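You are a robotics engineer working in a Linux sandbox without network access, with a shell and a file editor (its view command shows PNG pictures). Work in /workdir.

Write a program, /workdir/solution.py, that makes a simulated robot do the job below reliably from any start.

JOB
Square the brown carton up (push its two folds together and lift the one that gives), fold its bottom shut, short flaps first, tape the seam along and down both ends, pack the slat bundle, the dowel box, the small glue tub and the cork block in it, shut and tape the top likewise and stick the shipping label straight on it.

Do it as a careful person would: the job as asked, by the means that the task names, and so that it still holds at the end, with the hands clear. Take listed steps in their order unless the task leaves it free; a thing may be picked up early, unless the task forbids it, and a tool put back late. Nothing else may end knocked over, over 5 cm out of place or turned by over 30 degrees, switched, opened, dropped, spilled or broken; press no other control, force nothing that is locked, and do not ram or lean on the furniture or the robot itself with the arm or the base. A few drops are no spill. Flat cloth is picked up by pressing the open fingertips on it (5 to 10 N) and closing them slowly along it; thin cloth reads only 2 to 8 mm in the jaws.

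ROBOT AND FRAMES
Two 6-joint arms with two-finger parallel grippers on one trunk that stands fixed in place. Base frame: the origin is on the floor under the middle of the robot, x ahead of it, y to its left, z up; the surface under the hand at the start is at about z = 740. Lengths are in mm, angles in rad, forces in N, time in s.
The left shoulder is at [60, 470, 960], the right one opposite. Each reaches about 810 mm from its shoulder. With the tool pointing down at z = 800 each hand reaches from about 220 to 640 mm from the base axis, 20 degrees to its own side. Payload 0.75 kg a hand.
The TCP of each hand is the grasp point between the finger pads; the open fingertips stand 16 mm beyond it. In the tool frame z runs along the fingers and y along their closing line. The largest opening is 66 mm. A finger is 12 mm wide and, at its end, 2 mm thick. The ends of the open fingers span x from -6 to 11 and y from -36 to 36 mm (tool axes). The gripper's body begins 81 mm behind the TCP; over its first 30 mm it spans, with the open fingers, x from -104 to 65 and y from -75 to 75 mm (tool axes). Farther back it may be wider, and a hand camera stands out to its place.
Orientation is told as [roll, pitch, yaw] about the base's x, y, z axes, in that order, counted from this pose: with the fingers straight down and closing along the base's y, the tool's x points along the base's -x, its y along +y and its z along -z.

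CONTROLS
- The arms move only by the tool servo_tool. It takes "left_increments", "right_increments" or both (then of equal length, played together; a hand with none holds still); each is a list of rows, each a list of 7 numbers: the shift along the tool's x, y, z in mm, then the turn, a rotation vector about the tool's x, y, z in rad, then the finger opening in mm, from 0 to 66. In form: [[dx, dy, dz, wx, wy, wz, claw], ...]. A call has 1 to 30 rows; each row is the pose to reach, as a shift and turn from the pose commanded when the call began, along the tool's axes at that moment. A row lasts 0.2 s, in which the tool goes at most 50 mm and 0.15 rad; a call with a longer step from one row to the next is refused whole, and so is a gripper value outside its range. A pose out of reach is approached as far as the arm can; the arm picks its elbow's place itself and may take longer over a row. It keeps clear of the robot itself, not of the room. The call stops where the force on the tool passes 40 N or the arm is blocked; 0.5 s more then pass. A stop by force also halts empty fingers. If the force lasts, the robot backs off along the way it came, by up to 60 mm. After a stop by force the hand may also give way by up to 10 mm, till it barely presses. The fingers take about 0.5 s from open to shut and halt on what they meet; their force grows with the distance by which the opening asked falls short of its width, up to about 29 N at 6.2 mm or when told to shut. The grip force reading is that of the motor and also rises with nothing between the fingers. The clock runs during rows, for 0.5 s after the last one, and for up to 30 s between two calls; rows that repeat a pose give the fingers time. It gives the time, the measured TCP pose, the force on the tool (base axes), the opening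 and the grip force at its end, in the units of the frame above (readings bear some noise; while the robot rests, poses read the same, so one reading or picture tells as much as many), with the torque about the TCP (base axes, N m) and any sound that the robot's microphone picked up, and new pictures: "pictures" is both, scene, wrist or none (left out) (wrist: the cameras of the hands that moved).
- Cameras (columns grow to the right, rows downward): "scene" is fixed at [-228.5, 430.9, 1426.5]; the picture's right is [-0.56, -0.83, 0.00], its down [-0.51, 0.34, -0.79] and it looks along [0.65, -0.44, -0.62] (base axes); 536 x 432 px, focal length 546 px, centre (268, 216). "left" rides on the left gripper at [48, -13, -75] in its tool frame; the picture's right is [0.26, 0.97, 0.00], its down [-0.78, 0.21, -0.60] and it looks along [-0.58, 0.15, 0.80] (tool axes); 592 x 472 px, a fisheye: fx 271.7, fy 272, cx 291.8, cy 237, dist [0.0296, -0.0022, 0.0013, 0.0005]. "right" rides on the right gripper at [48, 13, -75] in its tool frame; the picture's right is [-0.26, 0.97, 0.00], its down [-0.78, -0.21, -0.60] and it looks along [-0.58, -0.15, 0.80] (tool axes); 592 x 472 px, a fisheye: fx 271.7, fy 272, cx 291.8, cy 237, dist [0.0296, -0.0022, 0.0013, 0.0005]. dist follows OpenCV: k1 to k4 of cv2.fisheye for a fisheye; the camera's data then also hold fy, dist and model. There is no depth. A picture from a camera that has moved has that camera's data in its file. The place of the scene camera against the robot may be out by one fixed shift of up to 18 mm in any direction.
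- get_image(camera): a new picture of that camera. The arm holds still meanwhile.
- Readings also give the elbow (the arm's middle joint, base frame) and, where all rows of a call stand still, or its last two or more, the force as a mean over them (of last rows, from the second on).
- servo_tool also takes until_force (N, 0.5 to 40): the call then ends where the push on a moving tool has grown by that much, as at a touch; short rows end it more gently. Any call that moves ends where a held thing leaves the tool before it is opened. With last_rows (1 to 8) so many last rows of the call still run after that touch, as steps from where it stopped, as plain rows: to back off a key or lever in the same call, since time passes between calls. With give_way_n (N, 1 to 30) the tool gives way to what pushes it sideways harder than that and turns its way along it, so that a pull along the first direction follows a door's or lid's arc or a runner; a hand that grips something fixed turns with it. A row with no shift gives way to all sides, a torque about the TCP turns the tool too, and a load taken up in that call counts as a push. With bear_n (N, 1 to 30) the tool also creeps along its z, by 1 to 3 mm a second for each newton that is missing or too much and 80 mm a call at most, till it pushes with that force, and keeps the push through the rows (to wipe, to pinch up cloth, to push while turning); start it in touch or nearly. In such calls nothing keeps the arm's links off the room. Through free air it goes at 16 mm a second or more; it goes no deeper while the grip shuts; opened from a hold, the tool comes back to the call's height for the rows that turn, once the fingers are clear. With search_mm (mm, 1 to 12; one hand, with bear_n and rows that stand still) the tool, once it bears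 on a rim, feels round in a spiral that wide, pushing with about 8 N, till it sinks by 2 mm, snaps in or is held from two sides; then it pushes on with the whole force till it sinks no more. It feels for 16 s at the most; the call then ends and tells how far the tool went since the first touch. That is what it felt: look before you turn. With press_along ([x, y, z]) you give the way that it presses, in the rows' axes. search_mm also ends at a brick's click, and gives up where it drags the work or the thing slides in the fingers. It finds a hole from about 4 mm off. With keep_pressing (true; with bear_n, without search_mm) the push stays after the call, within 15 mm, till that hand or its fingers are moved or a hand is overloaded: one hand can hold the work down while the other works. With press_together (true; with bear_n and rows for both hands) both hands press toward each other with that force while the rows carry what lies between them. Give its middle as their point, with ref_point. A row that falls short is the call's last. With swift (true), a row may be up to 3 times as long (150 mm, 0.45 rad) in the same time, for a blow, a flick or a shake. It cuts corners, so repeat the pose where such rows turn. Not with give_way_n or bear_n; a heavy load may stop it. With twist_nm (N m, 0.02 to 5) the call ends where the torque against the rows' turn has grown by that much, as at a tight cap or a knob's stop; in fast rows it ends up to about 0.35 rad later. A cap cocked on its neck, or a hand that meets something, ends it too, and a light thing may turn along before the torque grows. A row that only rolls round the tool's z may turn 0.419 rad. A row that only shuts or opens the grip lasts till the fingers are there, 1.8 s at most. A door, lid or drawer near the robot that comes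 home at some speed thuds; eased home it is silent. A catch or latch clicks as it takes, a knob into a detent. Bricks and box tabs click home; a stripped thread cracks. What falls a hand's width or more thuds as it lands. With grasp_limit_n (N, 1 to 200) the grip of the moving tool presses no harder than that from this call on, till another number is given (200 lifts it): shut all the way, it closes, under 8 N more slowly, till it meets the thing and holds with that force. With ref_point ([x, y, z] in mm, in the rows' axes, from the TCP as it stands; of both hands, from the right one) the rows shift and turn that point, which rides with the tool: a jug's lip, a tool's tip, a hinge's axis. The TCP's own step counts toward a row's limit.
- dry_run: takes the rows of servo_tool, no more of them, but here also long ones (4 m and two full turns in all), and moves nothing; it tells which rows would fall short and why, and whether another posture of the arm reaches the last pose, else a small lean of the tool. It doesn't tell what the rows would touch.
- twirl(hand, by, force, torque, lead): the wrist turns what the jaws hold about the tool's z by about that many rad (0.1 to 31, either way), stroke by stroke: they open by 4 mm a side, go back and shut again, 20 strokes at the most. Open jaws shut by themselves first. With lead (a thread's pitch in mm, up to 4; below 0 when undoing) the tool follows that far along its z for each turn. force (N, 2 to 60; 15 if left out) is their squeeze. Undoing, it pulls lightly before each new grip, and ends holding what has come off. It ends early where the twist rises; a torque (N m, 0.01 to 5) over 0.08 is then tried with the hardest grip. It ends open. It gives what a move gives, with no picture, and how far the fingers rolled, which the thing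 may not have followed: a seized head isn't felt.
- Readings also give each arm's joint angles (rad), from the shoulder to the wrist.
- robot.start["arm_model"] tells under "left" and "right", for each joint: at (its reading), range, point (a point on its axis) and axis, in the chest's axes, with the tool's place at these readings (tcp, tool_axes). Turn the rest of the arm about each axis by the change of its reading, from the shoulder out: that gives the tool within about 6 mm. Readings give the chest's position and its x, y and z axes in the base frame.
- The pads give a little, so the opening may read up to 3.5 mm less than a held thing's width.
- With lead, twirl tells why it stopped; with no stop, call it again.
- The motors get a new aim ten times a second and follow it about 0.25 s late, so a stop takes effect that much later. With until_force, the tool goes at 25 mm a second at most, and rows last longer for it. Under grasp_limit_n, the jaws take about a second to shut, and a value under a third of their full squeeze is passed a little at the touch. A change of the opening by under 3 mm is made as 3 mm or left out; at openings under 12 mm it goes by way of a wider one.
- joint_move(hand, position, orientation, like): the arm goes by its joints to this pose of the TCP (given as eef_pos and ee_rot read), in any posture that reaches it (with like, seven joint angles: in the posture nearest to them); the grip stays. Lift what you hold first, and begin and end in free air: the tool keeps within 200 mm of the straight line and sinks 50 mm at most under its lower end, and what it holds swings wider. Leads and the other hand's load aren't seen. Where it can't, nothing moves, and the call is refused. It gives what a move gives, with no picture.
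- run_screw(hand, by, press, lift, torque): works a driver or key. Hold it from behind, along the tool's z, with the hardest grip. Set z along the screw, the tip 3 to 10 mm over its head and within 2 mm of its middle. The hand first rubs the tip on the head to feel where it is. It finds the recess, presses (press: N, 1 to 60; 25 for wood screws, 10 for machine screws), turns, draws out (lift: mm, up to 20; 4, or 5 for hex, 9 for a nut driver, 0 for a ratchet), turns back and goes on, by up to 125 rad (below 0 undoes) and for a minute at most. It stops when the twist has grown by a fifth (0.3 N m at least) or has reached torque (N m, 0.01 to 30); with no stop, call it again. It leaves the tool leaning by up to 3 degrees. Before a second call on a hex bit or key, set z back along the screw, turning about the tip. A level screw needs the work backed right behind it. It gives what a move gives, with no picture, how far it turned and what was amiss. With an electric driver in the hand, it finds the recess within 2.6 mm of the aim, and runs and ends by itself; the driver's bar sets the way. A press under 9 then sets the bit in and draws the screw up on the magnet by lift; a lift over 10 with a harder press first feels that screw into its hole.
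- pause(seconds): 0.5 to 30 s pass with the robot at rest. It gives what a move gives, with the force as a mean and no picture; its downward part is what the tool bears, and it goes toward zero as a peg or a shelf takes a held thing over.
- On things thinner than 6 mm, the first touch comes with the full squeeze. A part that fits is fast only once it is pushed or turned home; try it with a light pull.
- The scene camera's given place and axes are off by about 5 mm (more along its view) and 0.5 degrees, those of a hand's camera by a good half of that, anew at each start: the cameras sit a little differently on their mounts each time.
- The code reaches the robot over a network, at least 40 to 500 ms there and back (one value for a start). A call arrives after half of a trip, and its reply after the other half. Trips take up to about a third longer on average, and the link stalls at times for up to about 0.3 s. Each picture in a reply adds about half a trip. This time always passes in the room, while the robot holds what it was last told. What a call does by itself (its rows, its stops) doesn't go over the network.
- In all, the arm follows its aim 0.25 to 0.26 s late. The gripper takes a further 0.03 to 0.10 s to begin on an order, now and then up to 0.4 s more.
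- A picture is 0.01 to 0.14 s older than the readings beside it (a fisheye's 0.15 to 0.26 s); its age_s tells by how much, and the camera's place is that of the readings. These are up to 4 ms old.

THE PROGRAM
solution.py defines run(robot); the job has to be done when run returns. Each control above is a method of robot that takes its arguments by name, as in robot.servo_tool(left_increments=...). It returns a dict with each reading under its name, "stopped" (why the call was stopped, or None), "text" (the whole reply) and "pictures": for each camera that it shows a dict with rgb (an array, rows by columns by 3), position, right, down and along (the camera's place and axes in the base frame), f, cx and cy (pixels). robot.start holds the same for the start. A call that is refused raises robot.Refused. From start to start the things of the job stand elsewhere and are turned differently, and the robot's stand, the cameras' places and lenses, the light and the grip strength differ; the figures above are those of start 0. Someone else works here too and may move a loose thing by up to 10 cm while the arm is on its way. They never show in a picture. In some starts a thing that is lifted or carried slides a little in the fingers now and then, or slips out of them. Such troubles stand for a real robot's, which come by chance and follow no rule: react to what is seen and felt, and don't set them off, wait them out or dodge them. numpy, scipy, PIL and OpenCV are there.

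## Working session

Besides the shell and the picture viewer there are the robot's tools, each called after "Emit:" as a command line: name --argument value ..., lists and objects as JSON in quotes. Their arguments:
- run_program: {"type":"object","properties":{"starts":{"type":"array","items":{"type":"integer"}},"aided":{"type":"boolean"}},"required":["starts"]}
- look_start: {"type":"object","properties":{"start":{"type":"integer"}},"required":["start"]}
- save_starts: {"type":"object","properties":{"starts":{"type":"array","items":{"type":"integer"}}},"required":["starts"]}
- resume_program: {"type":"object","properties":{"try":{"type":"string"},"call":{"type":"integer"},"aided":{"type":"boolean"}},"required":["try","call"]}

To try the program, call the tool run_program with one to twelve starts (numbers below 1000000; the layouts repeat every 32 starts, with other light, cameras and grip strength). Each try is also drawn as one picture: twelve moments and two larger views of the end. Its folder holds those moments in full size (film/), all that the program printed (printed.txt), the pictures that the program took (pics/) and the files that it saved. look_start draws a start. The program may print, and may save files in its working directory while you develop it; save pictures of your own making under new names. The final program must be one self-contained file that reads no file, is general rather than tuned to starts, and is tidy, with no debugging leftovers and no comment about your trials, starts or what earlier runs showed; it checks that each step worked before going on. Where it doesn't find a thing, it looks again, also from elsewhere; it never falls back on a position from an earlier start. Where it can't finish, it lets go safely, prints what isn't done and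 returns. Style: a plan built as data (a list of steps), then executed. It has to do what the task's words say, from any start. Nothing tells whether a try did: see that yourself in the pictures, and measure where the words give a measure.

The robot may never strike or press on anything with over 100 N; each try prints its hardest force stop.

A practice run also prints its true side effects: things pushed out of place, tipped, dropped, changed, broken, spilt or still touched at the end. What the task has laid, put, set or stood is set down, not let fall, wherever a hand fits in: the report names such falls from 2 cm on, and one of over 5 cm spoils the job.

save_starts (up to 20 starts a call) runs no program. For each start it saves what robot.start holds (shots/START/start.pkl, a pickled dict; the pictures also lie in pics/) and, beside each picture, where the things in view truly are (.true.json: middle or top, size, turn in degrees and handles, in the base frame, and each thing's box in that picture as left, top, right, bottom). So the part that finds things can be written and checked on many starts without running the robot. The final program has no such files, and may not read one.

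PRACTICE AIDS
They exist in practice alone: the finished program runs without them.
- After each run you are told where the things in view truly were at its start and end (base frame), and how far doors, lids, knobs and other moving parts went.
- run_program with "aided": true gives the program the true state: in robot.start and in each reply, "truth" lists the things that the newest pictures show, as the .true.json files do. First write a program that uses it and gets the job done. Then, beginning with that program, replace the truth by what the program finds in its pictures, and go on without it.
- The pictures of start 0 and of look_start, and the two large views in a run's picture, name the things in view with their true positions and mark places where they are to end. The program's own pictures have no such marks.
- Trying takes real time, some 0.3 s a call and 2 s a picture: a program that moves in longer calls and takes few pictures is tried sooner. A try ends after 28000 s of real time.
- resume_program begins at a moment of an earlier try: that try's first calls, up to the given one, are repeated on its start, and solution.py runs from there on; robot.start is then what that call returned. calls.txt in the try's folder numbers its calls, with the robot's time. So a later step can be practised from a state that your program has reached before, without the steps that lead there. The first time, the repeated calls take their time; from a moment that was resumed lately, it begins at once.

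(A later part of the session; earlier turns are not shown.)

```bash
cd /workdir && ls && wc -l src/*.py dev/*.py
```

```text
__pycache__
cal1.py
cal2.py
cal3.py
cal4.py
cal5.py
cols.py
ct.py
da.sh
dc.sh
design.py
design2.py
design3.py
dev
dry.py
dryall.py
extra.json
f.py
id1.py
mk.sh
mont.py
o.sh
o2.py
ob.pkl
off.py
ortho.py
out.sh
pics
plane.py
pt1.py
pt2.py
pt2d.py
pt3.py
py
runs
shots
solution.py
src
start0
sub.py
tipfit.py
v
   131 src/a_geom.py
   291 src/b_robot.py
   123 src/c_view.py
   182 src/d_plan.py
    90 src/e_things.py
   238 src/f_moves.py
   236 src/g_sight.py
   130 src/h_state.py
   686 src/i_steps.py
    70 src/j_main.py
    86 dev/base.py
    91 dev/devtools.py
    21 dev/e1.py
    13 dev/e2.py
    33 dev/e3.py
    72 dev/kin.py
    91 dev/rep.py
    71 dev/stubs.py
    73 dev/x0.py
    26 dev/x1.py
    36 dev/x1_square.py
    32 dev/x1_squeeze.py
    26 dev/x1_stand.py
    36 dev/x2.py
    83 dev/x3.py
    64 dev/x3_tape.py
    27 dev/x4.py
    27 dev/x4_long.py
    54 dev/x5.py
    54 dev/x5_tape.py
    27 dev/x6.py
     1 dev/y1.py
    42 dev/y2.py
     1 dev/y3.py
  3264 total
```

```bash
cd /workdir && cat src/a_geom.py src/b_robot.py
```

```text
"""Squares up, tapes, packs, shuts and labels a carton with two arms.

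Lengths are in mm and all poses are 4 x 4 matrices in the robot's base frame.
"""
import itertools
import re
from functools import partial

import cv2
import numpy as np
from scipy.optimize import least_squares

X, Y, Z = np.eye(3)
DOWN = np.diag([-1.0, 1.0, -1.0])


class Failure(Exception):
    """A step cannot be completed."""


class Refusal(Failure):
    """The robot did not accept a call."""


class Slip(Failure):
    """What a hand held has left it."""


def require(fact, complaint):
    if not fact:
        raise Failure(complaint)


# ---------------------------------------------------------------- geometry

def vec(*a):
    return np.array(a, float)


def norm(v):
    return np.linalg.norm(v, axis=-1)


def unit(v):
    v = np.asarray(v, float)
    return v / np.maximum(norm(v), 1e-12)[..., None]


def wrap(a, period=2 * np.pi):
    return (a + period / 2) % period - period / 2


def cosd(a):
    return np.cos(np.radians(a))


def sind(a):
    return np.sin(np.radians(a))


def from_rotvec(w):
    return cv2.Rodrigues(np.asarray(w, float))[0]


def rotvec(R):
    return cv2.Rodrigues(np.ascontiguousarray(R[:3, :3]))[0].ravel()


def rot(axis, degrees):
    return from_rotvec(unit(axis) * np.radians(degrees))


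def pose(p=(0, 0, 0), R=np.eye(3)):
    T = np.eye(4)
    T[:3, :3], T[:3, 3] = R, p
    return T


def shift(*p):
    return pose(np.hstack(p))


def turn(axis, degrees, about=(0, 0, 0)):
    R = rot(axis, degrees)
    return pose(about - R @ about, R)


def nudge(x):
    """A small motion: three shifts in mm and three turns in degrees."""
    return pose(x[:3], from_rotvec(np.radians(x[3:6])))


def inv(T):
    return pose(-T[:3, :3].T @ T[:3, 3], T[:3, :3].T)


def apply(T, P):
    return np.asarray(P, float) @ T[:3, :3].T + T[:3, 3]


def blend(A, B, t):
    w = rotvec(A[:3, :3].T @ B[:3, :3])
    return pose(A[:3, 3] + t * (B[:3, 3] - A[:3, 3]), A[:3, :3] @ from_rotvec(w * t))


def gap(A, B):
    """Distance and angle (degrees) between two poses."""
    return norm(A[:3, 3] - B[:3, 3]), np.degrees(norm(rotvec(inv(A) @ B)))


def axes(z, x=None, y=None):
    """The rotation with this z axis whose x (or y) axis is nearest to the one given."""
    z = unit(z)
    y = unit(np.cross(z, x)) if y is None else unit(np.cross(z, np.cross(y, z)))
    return np.c_[np.cross(y, z), y, z]


def heading(v):
    return np.degrees(np.arctan2(v[1], v[0]))


def planar(x, y, yaw, z=0.0):
    return pose((x, y, z), rot(Z, yaw))


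def padded(lists):
    """The lists, brought to one length by repeating their last entries."""
    lists = list(map(list, lists))
    return [entries + entries[-1:] * (max(map(len, lists)) - len(entries)) for entries in lists]


# ---------------------------------------------------------------- robot

TIP = 16.0


def tip_at(p, R):
    """The tool pose that puts the fingertips' midpoint at p."""
    return pose(p, R) @ shift(0, 0, -TIP)


class Arm:
    """Kinematics, calibration and the commanded and measured state of one arm."""

    JOINTS = [0, 1, 3, 4, 5, 6]
    SAG = vec(0.7, 0.15, 0.165, 0.7, 0.45, 3.0)  # degrees per N m
    FRICTION = vec(0.29, 0.15, 0.34, 0.11, 0.03, 0.22)  # degrees
    LOAD_FRICTION = vec(0, 0.075, 0.035, 0, 0.15, 0)  # degrees per N m

    def __init__(self, name, start):
        self.name, self.side = name, 1 if name == "left" else -1
        model = start["arm_model"][name]
        at, points, dirs, self.limits = (np.array(model[k], float)[self.JOINTS]
                                         for k in ("at", "point", "axis", "range"))
        self.shoulder = points[1] + np.round(start["chest position"])
        upper = points[2] - points[1]
        self.upper, self.fore = norm(upper), norm(points[4] - points[2])
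        self.hand = norm(model["tcp"] - points[4])
        self.crank = np.arctan2(upper @ np.cross(dirs[1], Z), upper[2]) - at[1]
        s = np.sign(dirs[0, 2])
        self.signs = vec(s, 1, 1, s, 1, s)
        self.offset, self.rise = np.zeros(6), 0 * Z
        self.read(start)
        self.mount = inv(self.reading) @ camera_pose(start["pictures"][name])
        self.mount_error = np.eye(4)
        self.load, self.cargo = (0.0, vec(0, 0, 0)), np.zeros((0, 4))
        self.opening = float(np.clip(self.width, 0, 66))
        self.resync()

    def read(self, reply):
        get = lambda key: np.array(reply[f"{self.name}_{key}"], float)
        roll, pitch, yaw = np.degrees(get("ee_rot"))
        self.reading = pose(get("eef_pos") + self.rise, rot(Z, yaw) @ rot(Y, pitch) @ rot(X, roll) @ DOWN)
        self.joints = get("joint angles")[self.JOINTS]
        self.force, self.torque = get("contact_force"), get("ft_torque")
        self.width, self.squeeze = float(get("width")), float(get("gripper_force"))

    def resync(self):
        """Takes the place where the arm is as the place where it is meant to be."""
        self.q, self.aim = self.joints + self.offset, self.now
        self.trim, self.drag, self.sent = np.zeros(6), np.zeros(6), self.q
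        self.command, self.synced = self.reading, False
        self.push = np.zeros(3)

    def motor_pose(self, q):
        """The pose to ask for so that, sagging and dragging, the joints come to q."""
        T, points, dirs = self.chain(q)
        masses = ((1, 0.8, 0.3 * points[1] + 0.7 * points[2]), (2, 0.73, 0.37 * points[2] + 0.63 * points[4]),
                  (5, 0.7, apply(T, (-10, 0, -110))), (5, self.load[0], apply(T, self.load[1])))
        weight = np.zeros(6)
        for last, kg, centre in masses:
            lever = (centre - points)[:last + 1]
            weight[:last + 1] += 0.00981 * kg * (lever[:, 0] * dirs[:last + 1, 1] - lever[:, 1] * dirs[:last + 1, 0])
        weight -= 0.001 * (np.cross(apply(T, Z * TIP) - points, self.push) * dirs).sum(1)
        q = q + self.trim
        self.drag, self.sent = np.clip(self.drag + (q - self.sent) / 0.001, -1, 1), q
        friction = (self.FRICTION + self.LOAD_FRICTION * abs(weight)) * self.drag
        return self.fk(q - self.offset + np.radians(friction - self.SAG * weight))

    def corrected(self, reading, joints, offset):
        return self.fk(joints + offset) @ inv(self.fk(joints)) @ reading

    @property
    def now(self):
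        return self.corrected(self.reading, self.joints, self.offset)

    def chain(self, q):
        """The tool pose, a point on each joint's axis and these axes."""
        R, p, points, dirs = np.eye(3), self.shoulder, [], []
        links = (0 * Z, self.upper * vec(np.sin(self.crank), 0, np.cos(self.crank)),
                 0 * Z, self.fore * Z, 0 * Z, self.hand * Z)
        for angle, sign, about_z, link in zip(q * self.signs, self.signs, (1, 0, 0, 1, 0, 1), links):
            c, s = np.cos(angle), np.sin(angle)
            points.append(p)
            dirs.append(R[:, 1 + about_z] * sign)
            R = R @ (((c, -s, 0), (s, c, 0), (0, 0, 1)) if about_z else ((c, 0, s), (0, 1, 0), (-s, 0, c)))
            p = p + R @ link
        return pose(p, R), np.array(points), np.array(dirs)

    def fk(self, q):
        return self.chain(q)[0]

    def jacobian(self, q):
        T, points, dirs = self.chain(q)
        return T, np.r_[np.cross(dirs, T[:3, 3] - points).T, dirs.T]

    def slack(self, q):
        """How far (rad) the nearest joint is from its limit."""
        return min((q - self.offset - self.limits[:, 0]).min(), (self.limits[:, 1] - q + self.offset).min())

    def postures(self, T):
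        """All joint angles within the limits that reach this pose."""
        w = T[:3, 3] - T[:3, 2] * self.hand - self.shoulder
        c = (w @ w - self.upper ** 2 - self.fore ** 2) / (2 * self.upper * self.fore)
        if abs(c) > 1:
            return []
        bend, waist = np.arccos(c), np.arctan2(w[1], w[0])
        lean = np.arctan2(np.hypot(w[0], w[1]), w[2]) - np.arctan2(self.fore * np.sin(bend), self.upper + self.fore * c)
        M = (from_rotvec(Z * waist) @ from_rotvec(Y * (lean + bend))).T @ T[:3, :3]
        a, b, d = np.arctan2(M[1, 2], M[0, 2]), np.arccos(np.clip(M[2, 2], -1, 1)), np.arctan2(M[2, 1], -M[2, 0])
        found = [vec(waist, lean - self.crank, bend + self.crank, *wrist) * self.signs
                 for wrist in ((a, b, d), (wrap(a + np.pi), -b, wrap(d + np.pi)))]
        return [q for q in found if self.slack(q) > 0]

    def follow(self, T, q):
        """The joint angles for a pose close to that of q."""
        weights = vec(1, 1, 1, 200, 200, 200)
        for _ in range(30):
            at, J = self.jacobian(q)
            miss = np.r_[T[:3, 3] - at[:3, 3], rotvec(T[:3, :3] @ at[:3, :3].T)] * weights
            if norm(miss) < 0.2:
                break
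            J = J * weights[:, None]
            q = q + np.linalg.solve(J.T @ J + 30 * np.eye(6), J.T @ miss)
        if norm(miss) > 3 or self.slack(q) < 0:
            raise Failure(f"the {self.name} hand cannot reach {T[:3, 3].round()} {q.round(2)}")
        return q

    def line(self, q, T, steps):
        qs, start = [q], self.fk(q)
        for t in steps:
            qs.append(self.follow(blend(start, T, t), qs[-1]))
        return qs


class Robot:
    """Moves both arms to true poses and takes pictures whose cameras are placed truly."""

    def __init__(self, link):
        self.link, self.heard = link, ""
        self.left, self.right = Arm("left", link.start), Arm("right", link.start)
        self.arms = (self.left, self.right)
        self.scene_pose = camera_pose(link.start["pictures"]["scene"])

    def other(self, arm):
        return self.right if arm is self.left else self.left

    def call(self, control, **arguments):
        try:
            reply = getattr(self.link, control)(**arguments)
        except self.link.Refused as refusal:
            raise Refusal(str(refusal)) from refusal
        self.heard += "".join(line for line in reply["text"].splitlines() if line.startswith("heard"))
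        if "left_eef_pos" in reply:
            for arm in self.arms:
                arm.read(reply)
        return reply

    def look(self, arm=None):
        name = arm.name if arm else "scene"
        picture = self.call("get_image", camera=name)["pictures"][name]
        if arm is None:
            return View(picture, self.scene_pose)
        reading = shift(arm.rise) @ camera_pose(picture)
        return View(picture, arm.corrected(reading, arm.joints, arm.offset) @ arm.mount_error, arm, reading)

    def level(self, rise):
        """From now on adds this shift to all places of the arms and the cameras."""
        self.scene_pose = shift(rise) @ self.scene_pose
        for arm in self.arms:
            arm.rise, arm.shoulder = arm.rise + rise, arm.shoulder + rise
            arm.reading, arm.command, arm.aim = shift(rise) @ (arm.reading, arm.command, arm.aim)

    def stop_of(self, reply):
        """Raises if a call was stopped, unless only a flap left the gap between the fingers of an empty hand."""
        stopped = reply["stopped"] or ("out of reach" if "out of reach" in reply["text"] else "")
        if stopped and not any(f"({arm.name} hand): the held thing" in stopped for arm in self.arms if not arm.load[0]):
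            for arm in self.arms:
                arm.resync()
            raise (Slip if "the held thing" in stopped else Failure)(stopped)
        return stopped

    def jump(self, arm, q):
        """Moves by an absolute order, after which the commanded pose is known exactly."""
        arm.trim = np.zeros(6)
        T = arm.motor_pose(q)
        R = T[:3, :3] @ DOWN
        angles = vec(np.arctan2(R[2, 1], R[2, 2]), -np.arcsin(R[2, 0]), np.arctan2(R[1, 0], R[0, 0]))
        reply = self.call("joint_move", hand=arm.name, position=(T[:3, 3] - arm.rise).tolist(),
                          orientation=angles.tolist(), like=np.insert(q, 2, 0).tolist())
        arm.command, arm.q, arm.aim, arm.synced = T, q, arm.fk(q), True
        if self.stop_of(reply):
            self.sync(self.other(arm), arm)

    def sync(self, *arms):
        """Restores the commanded poses, which a stop has changed."""
        for arm in arms:
            try:
                self.jump(arm, arm.q)
            except Refusal:
                arm.command, arm.synced = arm.reading, True

    def play(self, tracks, **options):
        """Runs rows of (joint angles, opening, push) for one or both arms."""
        tracks = dict(zip(tracks, padded(tracks.values())))
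        self.sync(*(arm for arm in tracks if not arm.synced))
        while any(tracks.values()):
            arguments, ends, done = dict(options), {}, 30
            for arm, rows in tracks.items():
                increments = arguments[arm.name + "_increments"] = []
                for arm.q, arm.opening, arm.push in rows[:done]:
                    ends[arm] = arm.motor_pose(arm.q)
                    step = inv(arm.command) @ ends[arm]
                    increments.append([*step[:3, 3].tolist(), *rotvec(step).tolist(), float(arm.opening)])
            try:
                reply = self.call("servo_tool", **arguments)
            except Refusal:
                for arm in tracks:
                    arm.resync()
                raise
            for arm in tracks:
                arm.command, arm.aim = ends[arm], arm.fk(arm.q)
            if self.stop_of(reply):
                row = re.search(r"row (\d+)", reply["stopped"])
                done = max(min(int(row[1]) if row else done, len(increments)) - 1, 0)
                for arm, rows in tracks.items():
                    arm.q, arm.opening, arm.push = rows[done]
                self.sync(*self.arms)
            tracks = {arm: rows[done:] for arm, rows in tracks.items()}

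    def move(self, paths, step=30.0, hold=0, **options):
        """Moves along straight lines through waypoints: a pose, an opening, a push (N) or a tuple of these."""
        tracks = {arm: [(arm.q, arm.opening, arm.push)] for arm in paths}
        for waypoints in zip(*padded(paths.values())):
            legs, n = {}, 1
            for arm, waypoint in zip(paths, waypoints):
                q, opening, push = tracks[arm][-1]
                goal = [opening, push, arm.fk(q)]
                for part in waypoint if isinstance(waypoint, tuple) else (waypoint,):
                    goal[np.ndim(part)] = part
                lengths = vec(*gap(arm.fk(q), goal[2]), norm(goal[1] - push)) / (step, min(6.0, step / 2), 3)
                legs[arm], n = goal, max(n, int(np.ceil(lengths.max() - 0.05)))
            while True:
                steps = np.arange(1, n + 1) / n
                qs = {arm: arm.line(tracks[arm][-1][0], goal[2], steps) for arm, goal in legs.items()}
                if n > 100 or max(abs(np.diff(q, axis=0)).max() for q in qs.values()) < 0.2:
                    break
                n *= 2
            for arm, (opening, push, _) in legs.items():
                before = tracks[arm][-1][2]
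                tracks[arm] += [(q, opening, before + t * (push - before)) for q, t in zip(qs[arm][1:], steps)]
        return self.play({arm: rows[1:] + rows[-1:] * hold for arm, rows in tracks.items()}, **options)

    def go(self, arm, *waypoints, **options):
        return self.move({arm: waypoints}, **options)

    def swing(self, routes, hold=0, step=34.0):
        """Moves by the joints through lists of joint angles."""
        tracks = {}
        for arm, route in routes.items():
            rows, q = [], arm.q
            for goal in route:
                samples = [arm.fk(q + (goal - q) * t) for t in np.linspace(0, 1, 11)]
                worst = np.max([gap(a, b) for a, b in zip(samples, samples[1:])], axis=0) * 10
                n = int(max(worst[0] / step, worst[1] / 6.0, abs(goal - q).max() / 0.14)) + 1
                rows += [(q + (goal - q) * i / n, arm.opening, arm.push) for i in range(1, n + 1)]
                q = goal
            tracks[arm] = rows + rows[-1:] * hold
        return self.play(tracks)

    def flip(self, arm, q):
        """Bends the wrist through its straight posture to the other side."""
        try:
            self.jump(arm, q)
        except Refusal:
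            self.swing({arm: [q]}, hold=2)
        if arm.joints[4] * q[4] < 0:
            arm.resync()
            raise Failure(f"the {arm.name} wrist has not flipped")

    def settle(self, *arms, within=1.5):
        """Trims the commands until the soft joints hold the tools where they are meant to be."""
        for _ in range(4):
            off = [arm for arm in arms if max(gap(arm.now, arm.aim) / vec(1, 0.7)) > within]
            if not off:
                break
            for arm in off:
                miss = arm.q - arm.follow(arm.now, arm.q)
                arm.trim = np.clip(arm.trim + miss, -0.06, 0.06)
            self.play({arm: [(arm.q, arm.opening, arm.push)] * 2 for arm in off})
```

```bash
cd /workdir && cat src/c_view.py src/d_plan.py src/e_things.py
```

```text
# ---------------------------------------------------------------- cameras

def camera_pose(picture):
    R = np.c_[picture["right"], picture["down"], picture["along"]]
    return pose(picture["position"], from_rotvec(rotvec(R)))


class View:
    """A picture together with its camera's lens and pose."""

    def __init__(self, picture, T, arm=None, reading=None):
        self.rgb, self.T, self.arm = np.asarray(picture["rgb"], np.uint8), T, arm
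        self.focal = vec(picture["f"], picture.get("fy", picture["f"]))
        self.centre = vec(picture["cx"], picture["cy"]) - 0.5
        self.fisheye = np.r_[picture["dist"][::-1], 1] if picture.get("model") == "fisheye" else None
        self.reading, self.joints = reading, arm and arm.joints
        self.robot_balls = self.shades = self.colours = None

    @property
    def eye(self):
        return self.T[:3, 3]

    def project(self, P):
        q = (np.asarray(P, float) - self.eye) @ self.T[:3, :3]
        if self.fisheye is None:
            scale = 1 / np.maximum(q[..., 2], 1e-3)
        else:
            r = norm(q[..., :2]) + 1e-9
            angle = np.arctan2(r, q[..., 2])
            scale = angle * np.polyval(self.fisheye, angle ** 2) / r
        return self.centre + self.focal * q[..., :2] * scale[..., None]

    def frames(self, P):
        uv = self.project(P)
        return (uv > 3).all(-1) & (uv + 4 < self.rgb.shape[1::-1]).all(-1) & (norm(uv - self.centre) < 1.15 * self.focal[0])

    def past_robot(self, P):
        """By how much the lines of sight to these points miss the robot and what it holds."""
        centres, radii, sight = self.robot_balls[:, :3] - self.eye, self.robot_balls[:, 3], P - self.eye
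        nearest = np.clip(sight @ centres.T / norm(sight)[:, None] ** 2, 0, 1)[..., None] * sight[:, None]
        return (norm(nearest - centres) - radii)[:, norm(centres) > radii + 15].min(1)

    def own_rays(self, uv):
        xy = (np.asarray(uv, float) - self.centre) / self.focal
        r = norm(xy)[..., None] + 1e-9
        angle = np.arctan(r)
        if self.fisheye is not None:
            for _ in range(8):
                angle = r / np.polyval(self.fisheye, angle ** 2)
        return np.concatenate([xy / r * np.sin(angle), np.cos(angle)], -1)

    def rays(self, uv):
        return self.own_rays(uv) @ self.T[:3, :3].T

    def on_plane(self, uv, z):
        v = self.rays(uv)
        return self.eye + v * ((z - self.eye[2]) / v[..., 2])[..., None]

    def features(self):
        """Rays (camera axes) and descriptors of corners away from the dark robot."""
        dark = (cv2.GaussianBlur(self.rgb, (0, 0), 1).max(2) < 70).astype(np.uint8)
        dark = cv2.dilate(cv2.morphologyEx(dark, cv2.MORPH_OPEN, np.ones((7, 7))), np.ones((13, 13)))
        sift = cv2.SIFT_create(nfeatures=900, contrastThreshold=0.015)
        spots, codes = sift.detectAndCompute(cv2.cvtColor(self.rgb, cv2.COLOR_RGB2GRAY), 1 - dark)
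        fine = [i for i, spot in enumerate(spots) if spot.size < 9]
        if len(fine) < 2:
            return np.eye(3), np.zeros((3, 128))
        uv = np.array([spots[i].pt for i in fine]) - 0.25
        return self.own_rays(uv), np.sqrt(codes[fine] / codes[fine].sum(1, keepdims=True))


def match_views(views):
    """Pairs of rays that see the same corner, with the numbers of their views."""
    features = [view.features() for view in views]
    pairs = []
    for i, (rays_i, codes_i) in enumerate(features):
        for j, (rays_j, codes_j) in enumerate(features[:i]):
            likeness = codes_i @ codes_j.T
            best = likeness.argmax(1)
            second, first = np.partition(likeness, -2, axis=1)[:, -2:].T
            mutual = likeness.argmax(0)[best] == np.arange(len(best))
            good = mutual & (1 - first < 0.5 * (1 - second)) & (first > 0.93)
            pairs += [(i, j, *a, *b) for a, b in zip(rays_i[good], rays_j[best[good]])]
    pairs = np.reshape(pairs, (-1, 8))
    return pairs[:, 0].astype(int), pairs[:, 1].astype(int), pairs[:, 2:5], pairs[:, 5:]


def calibrate(robot, views):
    """Finds joint offsets and camera mounts that make the views agree; gives the count of matches."""
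    first, second, rays_a, rays_b = match_views(views)
    spread = np.r_[np.tile([1, 1, 1, 3, 2, 3, 2, 2, 4, 0.25, 0.25, 0.25], 2), 12, 12, 12, 0.5, 0.5, 0.5]

    def place(view, x):
        if view.arm is None:
            return robot.scene_pose @ nudge(x[24:])
        y = x[:12] if view.arm is robot.left else x[12:24]
        return view.arm.corrected(view.reading, view.joints, np.radians(y[:6])) @ nudge(y[6:])

    def misses(x):
        T = np.array([place(view, x) for view in views])
        a = np.einsum("nij,nj->ni", T[first, :3, :3], rays_a)
        b = np.einsum("nij,nj->ni", T[second, :3, :3], rays_b)
        base = T[first, :3, 3] - T[second, :3, 3]
        na, nb = np.cross(base, a), np.cross(base, b)
        return 272 * (na * b).sum(1) / np.sqrt((na ** 2 + nb ** 2).sum(1) + 1)

    x = np.zeros(len(spread))
    for scale in (20, 10, 5, 3, 2, 1.2, 0.8, 0.6, 0.5, 0.5, 0.5, 0.5):
        miss = misses(x)
        J = np.array([misses(x + 0.01 * e) - miss for e in np.eye(len(x))]).T / 0.01
        JW = J.T / (scale ** 2 + miss ** 2) / 4
        x -= np.linalg.solve(JW @ J + np.diag(spread ** -2.0), JW @ miss + x / spread ** 2)
    agreed = abs(misses(x)) < 0.8
    for view, T in [(view, place(view, x)) for view in views]:
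        view.T = T
    robot.scene_pose = robot.scene_pose @ nudge(x[24:])
    for arm, y in zip(robot.arms, (x[:12], x[12:24])):
        arm.q = arm.q - arm.offset + np.radians(y[:6])
        arm.offset, arm.mount_error, arm.aim, arm.sent = np.radians(y[:6]), nudge(y[6:]), arm.fk(arm.q), arm.q
    seen = np.bincount(np.r_[first[agreed], second[agreed]], minlength=len(views))
    return min(sum(n for n, view in zip(seen, views) if view.arm is arm) for arm in robot.arms)



# ---------------------------------------------------------------- planning

HOME = vec(0.15, -0.26, 2.0, 0, 1.2, 0.14)
TABLE = 740.0
PLATFORM = (shift(0, 0, 735), vec(370, 1400, 200))
TABLE_TOP = (shift(700, 0, TABLE - 50), vec(1050, 2400, 100))


class Solids:
    """A set of boxes, each given as the pose of its middle and its size."""

    def __init__(self, boxes):
        self.T = np.reshape([inv(T) for T, _ in boxes], (-1, 4, 4))
        self.half = np.reshape([size for _, size in boxes], (-1, 1, 3)) / 2

    def local(self, points):
        return points @ self.T[:, :3, :3].transpose(0, 2, 1) + self.T[:, None, :3, 3]

    def distance(self, balls):
        """The least distance from the balls to the boxes."""
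        out = abs(self.local(balls[:, :3])) - self.half
        return (norm(np.maximum(out, 0)) + np.minimum(out.max(2), 0) - balls[:, 3]).min(initial=np.inf)

    def hide(self, points, eye):
        """Which points lie behind a box, as seen from the eye."""
        start = self.local(points)
        way = self.local(eye[None]) - start + 1e-9
        enter, leave = ((side * np.sign(way) * (self.half - 0.1) - start) / way for side in (-1, 1))
        return (np.maximum(enter.max(2), 0) < np.minimum(leave.min(2), 1)).any(0)


class Scene(Solids):
    """All that an arm keeps clear of. At work its fingers may touch the table and the carton, but no other thing."""

    def __init__(self, work, others):
        super().__init__([PLATFORM, TABLE_TOP, *work, *others])
        self.others = Solids(others)

    def clearance(self, balls):
        return min(self.others.distance(balls[:len(FINGER_BALLS)]), self.distance(balls[len(FINGER_BALLS):]))


def placed(T, balls):
    return np.c_[apply(T, balls[:, :3]), balls[:, 3]]


def ball_distance(a, b):
    return (norm(a[:, None, :3] - b[:, :3]) - a[:, None, 3] - b[:, 3]).min()


HAND_BALLS = np.array([(x, y, z, 12) for x, z in ((-15, -93), (15, -93), (-20, -112), (20, -112))
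                       for y in (-64, -42, -20, 0, 20, 42, 64)]
                      + [(x, y, z, 21) for x, z in ((-77, -112), (-92, -117)) for y in (-7, 7)]
                      + [(-48, 0, -126, 20), (52, 9, -78, 15), (52, -9, -78, 15), (40, 0, -96, 18)]
                      + [(0, 0, z, 34) for z in (-125, -160, -200)], float)
FINGER_BALLS = np.array([(x * (5 + 0.13 * d), y * (1 + 0.185 * d), TIP - d, 1 + 0.185 * min(d, 70))
                         for d in (3, 9, 17, 27, 40, 56, 78) for x in (-1, 1) for y in (-1, 1)])


def hand_balls(T, opening):
    """Balls that fill the hand, those of the fingers first."""
    return placed(T, np.r_[FINGER_BALLS + np.outer(np.sign(FINGER_BALLS[:, 1]), (0, opening / 2, 0, 0)), HAND_BALLS])


def arm_balls(arm, q, opening):
    T, points, _ = arm.chain(q)
    links = np.r_[np.linspace(points[4], points[2], 8)[1:], np.linspace(points[2], points[1], 6)[1:4]]
    return np.r_[hand_balls(T, opening), np.c_[links, [34] * 5 + [42] * 5]]


def loaded_balls(arm, q, opening):
    return np.r_[arm_balls(arm, q, opening), placed(arm.fk(q), arm.cargo)]


def ease(arm, q):
    """How far a posture is from joint limits and singularities, on the scale of a clearance in mm."""
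    return min(120 * arm.slack(q) - 4, 60 * abs(q[4]) - 8, 50 * q[2] - 8)


def continued(arm, q, T, depth=3):
    """The posture that a straight move from q to the pose ends in, if there is one."""
    ends = [end for end in arm.postures(T) if end[4] * q[4] > 0 and ease(arm, end) > 0]
    if not ends or abs(ends[0] - q).max() < 0.7:
        return ends[0] if ends else None
    halfway = continued(arm, q, blend(arm.fk(q), T, 0.5), depth - 1) if depth else None
    return None if halfway is None else continued(arm, halfway, T, depth - 1)


def rate(arm, path, scenes):
    """The best margin with which the arm can follow these waypoints, and its postures on the way."""
    best = (-np.inf, None)
    for q in arm.postures(path[0][0]):
        qs = [q]
        while len(qs) < len(path) and qs[-1] is not None:
            qs.append(continued(arm, qs[-1], path[len(qs)][0]))
        if qs[-1] is not None:
            margins = [(ease(arm, q), scene.clearance(arm_balls(arm, q, waypoint[1])))
                       for q, waypoint, scene in zip(qs, path, itertools.cycle(scenes))]
            best = max(best, (np.min(margins) + 0.02 * np.min(margins, 0).sum(), qs), key=lambda b: b[0])
    return best


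def choose(options, scenes, beside=None, enough=20.0):
    """Picks one of its paths for each arm; earlier paths win if their margin is enough.

    Gives the margin and {arm: (number of the path, postures)}. An arm that stays where it is may be named as beside.
    """
    ranked = []
    for arm, paths in options.items():
        rated = [rate(arm, path, scenes) for path in paths]
        rated = [(min(m, enough) - 2 * i / len(paths), i, qs) for i, (m, qs) in enumerate(rated) if qs]
        ranked.append([(m, i, qs, [loaded_balls(arm, q, w[1]) for q, w in zip(qs, paths[i])])
                       for m, i, qs in sorted(rated, key=lambda r: -r[0])[:12]])
    best = (-np.inf, None)
    for combination in sorted(itertools.product(*ranked), key=lambda c: sorted(-r[0] for r in c)[::-1]):
        margin, tracks = min(r[0] for r in combination), [r[3] for r in combination]
        if margin <= best[0]:
            break
        if beside:
            tracks.append([loaded_balls(beside, beside.q, beside.width)])
        if len(tracks) > 1:
            margin = min(margin, min(map(ball_distance, *padded(tracks))) - 8)
        if margin > best[0]:
            best = (margin, {arm: r[1:3] for arm, r in zip(options, combination)})
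    return best


def legs(a, b):
    """The postures from a to b; where the wrist flips over, its middle joint moves alone."""
    if a[4] * b[4] > 0:
        return [a, b]
    straight = a + (b - a) * a[4] / (a[4] - b[4])
    return [a, *(straight + np.copysign(0.3, end[4]) * np.eye(6)[4] for end in (a, b)), b]


def route(robot, arm, goal, scene, attempt):
    """Postures by way of which the arm and its cargo get to the goal without touching anything."""
    other = robot.other(arm)
    others = loaded_balls(other, other.q, other.width)

    def clearance(q):
        balls = loaded_balls(arm, q, arm.width)
        return min(scene.distance(balls), ball_distance(balls, others) - 8)

    ends = [(q, clearance(q) - 1) for q in (arm.q, goal)]

    def free(a, b):
        stops = legs(a, b)
        steps = np.concatenate([np.linspace(p, q, int(abs(q - p).max() / 0.04) + 2) for p, q in zip(stops, stops[1:])])
        return all(clearance(q) > min(20, *(c + 15 * abs(q - end).max() for end, c in ends))
                   for q in (*steps[3::6], *steps))

    def length(via):
        return abs(np.diff([arm.q, *via, goal], axis=0) * (2, 2, 2, 1, 1, 0.5)).max(1).sum()

    def stopover(t, size):
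        q = arm.q + (goal - arm.q) * t + size * dice.normal((0, -0.3, -0.1, 0, 0, 0), 0.3)
        q[4] = np.copysign(max(abs(q[4]), 0.35), goal[4] if goal[4] * arm.q[4] > 0 else q[4])
        return np.clip(q, arm.limits[:, 0] + 0.2, arm.limits[:, 1] - 0.2)

    if attempt == 0 and free(arm.q, goal):
        return [goal]
    dice = np.random.default_rng(attempt)
    detours = [[stopover(t, size) for t in ts]
               for size in dice.uniform(0.2, 1.8, 250) + 0.2 * attempt for ts in ([dice.uniform(size=6)], [0, 1])]
    for via in sorted(detours, key=length):
        if all(map(free, [arm.q, *via], [*via, goal])):
            return [*via, goal]
    return None


def travel(robot, arm, goal, scene):
    """Takes the arm through free air to a posture."""
    postures = next(filter(None, (route(robot, arm, goal, scene, attempt) for attempt in range(4))), None)
    require(postures, f"the {arm.name} arm finds no free way")
    for posture in postures:
        for q in legs(arm.q, posture)[1:]:
            if q[4] * arm.q[4] < 0:
                robot.flip(arm, q)
            else:
                robot.swing({arm: [q]})


# ---------------------------------------------------------------- things

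LENGTH, WIDTH, HEIGHT, FLAP, BOARD = 220.0, 150.0, 91.0, 75.0, 3.5
CORNERS = np.array(list(itertools.product((-0.5, 0.5), repeat=3)))
ROLLER = vec(141.5, -51, 0)
GUN_HOLD = pose((-44, -17, 3), axes(vec(1, 0, -1), y=-Y))
GUN_BALLS = np.array([(35 + 32 * cosd(a), 8 + 32 * sind(a), 0, 32) for a in range(0, 360, 60)]
                     + [(138, -48, 0, 26), (120, -25, 0, 28), (85, -25, 0, 36)])
LABEL_BALLS = np.array([(0, 20, -20, 50.0)])
SIZES = dict(slat=vec(140, 46, 30), dowel=vec(85, 52, 34), tub=vec(55, 55, 34), cork=vec(90, 50, 28))
SHAPES = dict(gun=[((35, 8, 0), (112, 76, 58)), ((35, 8, 0), (76, 112, 58)), ((112, -34, 0), (88, 62, 58)),
                   ((-86, -17, -7), (135, 22, 42)), ((-20, -9, -25), (36, 62, 8))],
              feeder=[((0, 14, -37), (120, 146, 76))], label=[((0, 0, 0), (76, 114, 0))],
              leaflet=[((97 + 19 * i, 0, 29 + 67 * i), (194 - 38 * i, 420, 67)) for i in range(4)])
WEIGHTS = dict(slat=0.1, dowel=0.08, tub=0.08, cork=0.04, gun=0.42, label=0.002)
GRIP_WIDTHS = dict(slat=45, dowel=51, tub=54, cork=49, gun=21)
SQUEEZES = dict(slat=25, dowel=10, tub=10, cork=10, gun=200)


def boxes_of(name, T):
    """The boxes that a thing at this pose fills."""
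    return [(T @ shift(*middle), vec(*size)) for middle, size in SHAPES.get(name) or [((0, 0, 0), SIZES[name])]]


def box_balls(size):
    """Balls that roughly fill a box."""
    radius = size.min() / 2
    rows = [np.linspace(radius - side / 2, side / 2 - radius, int(side / radius)) for side in size]
    return np.array([(*p, radius + 2) for p in itertools.product(*rows)])


class Carton:
    """The carton's middle (x along its length, z toward the end being worked on) and the angles of its creases."""

    def __init__(self, T, corner=2.0, flaps=np.zeros(8)):
        self.T, self.corner, self.flaps = T, corner, np.array(flaps, float)

    def changed(self, **state):
        return Carton(**{**vars(self), **state})

    def folded(self, far, back=0, front=0, nearer=None):
        """The same carton with its upper flaps at these angles; the short ones are the far and the nearer one."""
        return self.changed(flaps=np.r_[back, far, front, nearer or far, self.flaps[4:]])

    @property
    def shut(self):
        return self.flaps[[0, 2]].min() > 75

    @property
    def trapped(self):
        """Whether a long flap leans over the short ones far enough to keep them down."""
        return self.flaps[[0, 2]].max() > 26

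    def turned_over(self):
        """The same carton, told from its other end."""
        return Carton(self.T @ turn(X, 180), 180 - self.corner, self.flaps[[6, 5, 4, 7, 2, 1, 0, 3]])

    def turned_round(self):
        """The same carton, told with its x axis the other way."""
        return Carton(self.T @ turn(Z, 180), self.corner, self.flaps[[2, 3, 0, 1, 6, 7, 4, 5]])

    def walls(self):
        """For each wall the middle of its inner face, with y pointing outward, and its length."""
        along, across = LENGTH / 2 * X, WIDTH / 2 * vec(cosd(self.corner), sind(self.corner), 0)
        corners = [along + across, along - across, -along - across, -along + across]
        return [(self.T @ pose((a + b) / 2, axes(Z, x=b - a)), norm(b - a))
                for a, b in zip(np.roll(corners, 1, 0), corners)]

    def hinge(self, i):
        """The middle of an upper flap's crease, with the axes of its wall."""
        return self.walls()[i][0] @ shift(0, BOARD / 2, HEIGHT / 2 - BOARD * (i % 2))

    def hull(self):
        """The upright box around the carton."""
        frame = planar(0, 0, heading(self.T[:3, 0]))
        corners = np.concatenate([apply(inv(frame) @ T, CORNERS * size) for T, size in self.boxes()])
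        return frame @ shift((corners.min(0) + corners.max(0)) / 2), np.ptp(corners, axis=0)

    def boxes(self):
        """The four walls, the four upper flaps and the four lower flaps."""
        walls, flaps = [], ([], [])
        for i, (T, length) in enumerate(self.walls()):
            middle, height = T @ shift(0, BOARD / 2, 0), HEIGHT - 2 * BOARD * (i % 2)
            walls.append((middle, vec(length, BOARD, height)))
            for end, up in enumerate((1, -1)):
                hinge = middle @ pose(Z * up * height / 2, rot(X, up * self.flaps[4 * end + i]))
                flaps[end].append((hinge @ shift(0, 0, up * FLAP / 2), vec(length - 6, BOARD, FLAP)))
        return walls + flaps[0] + flaps[1]
```

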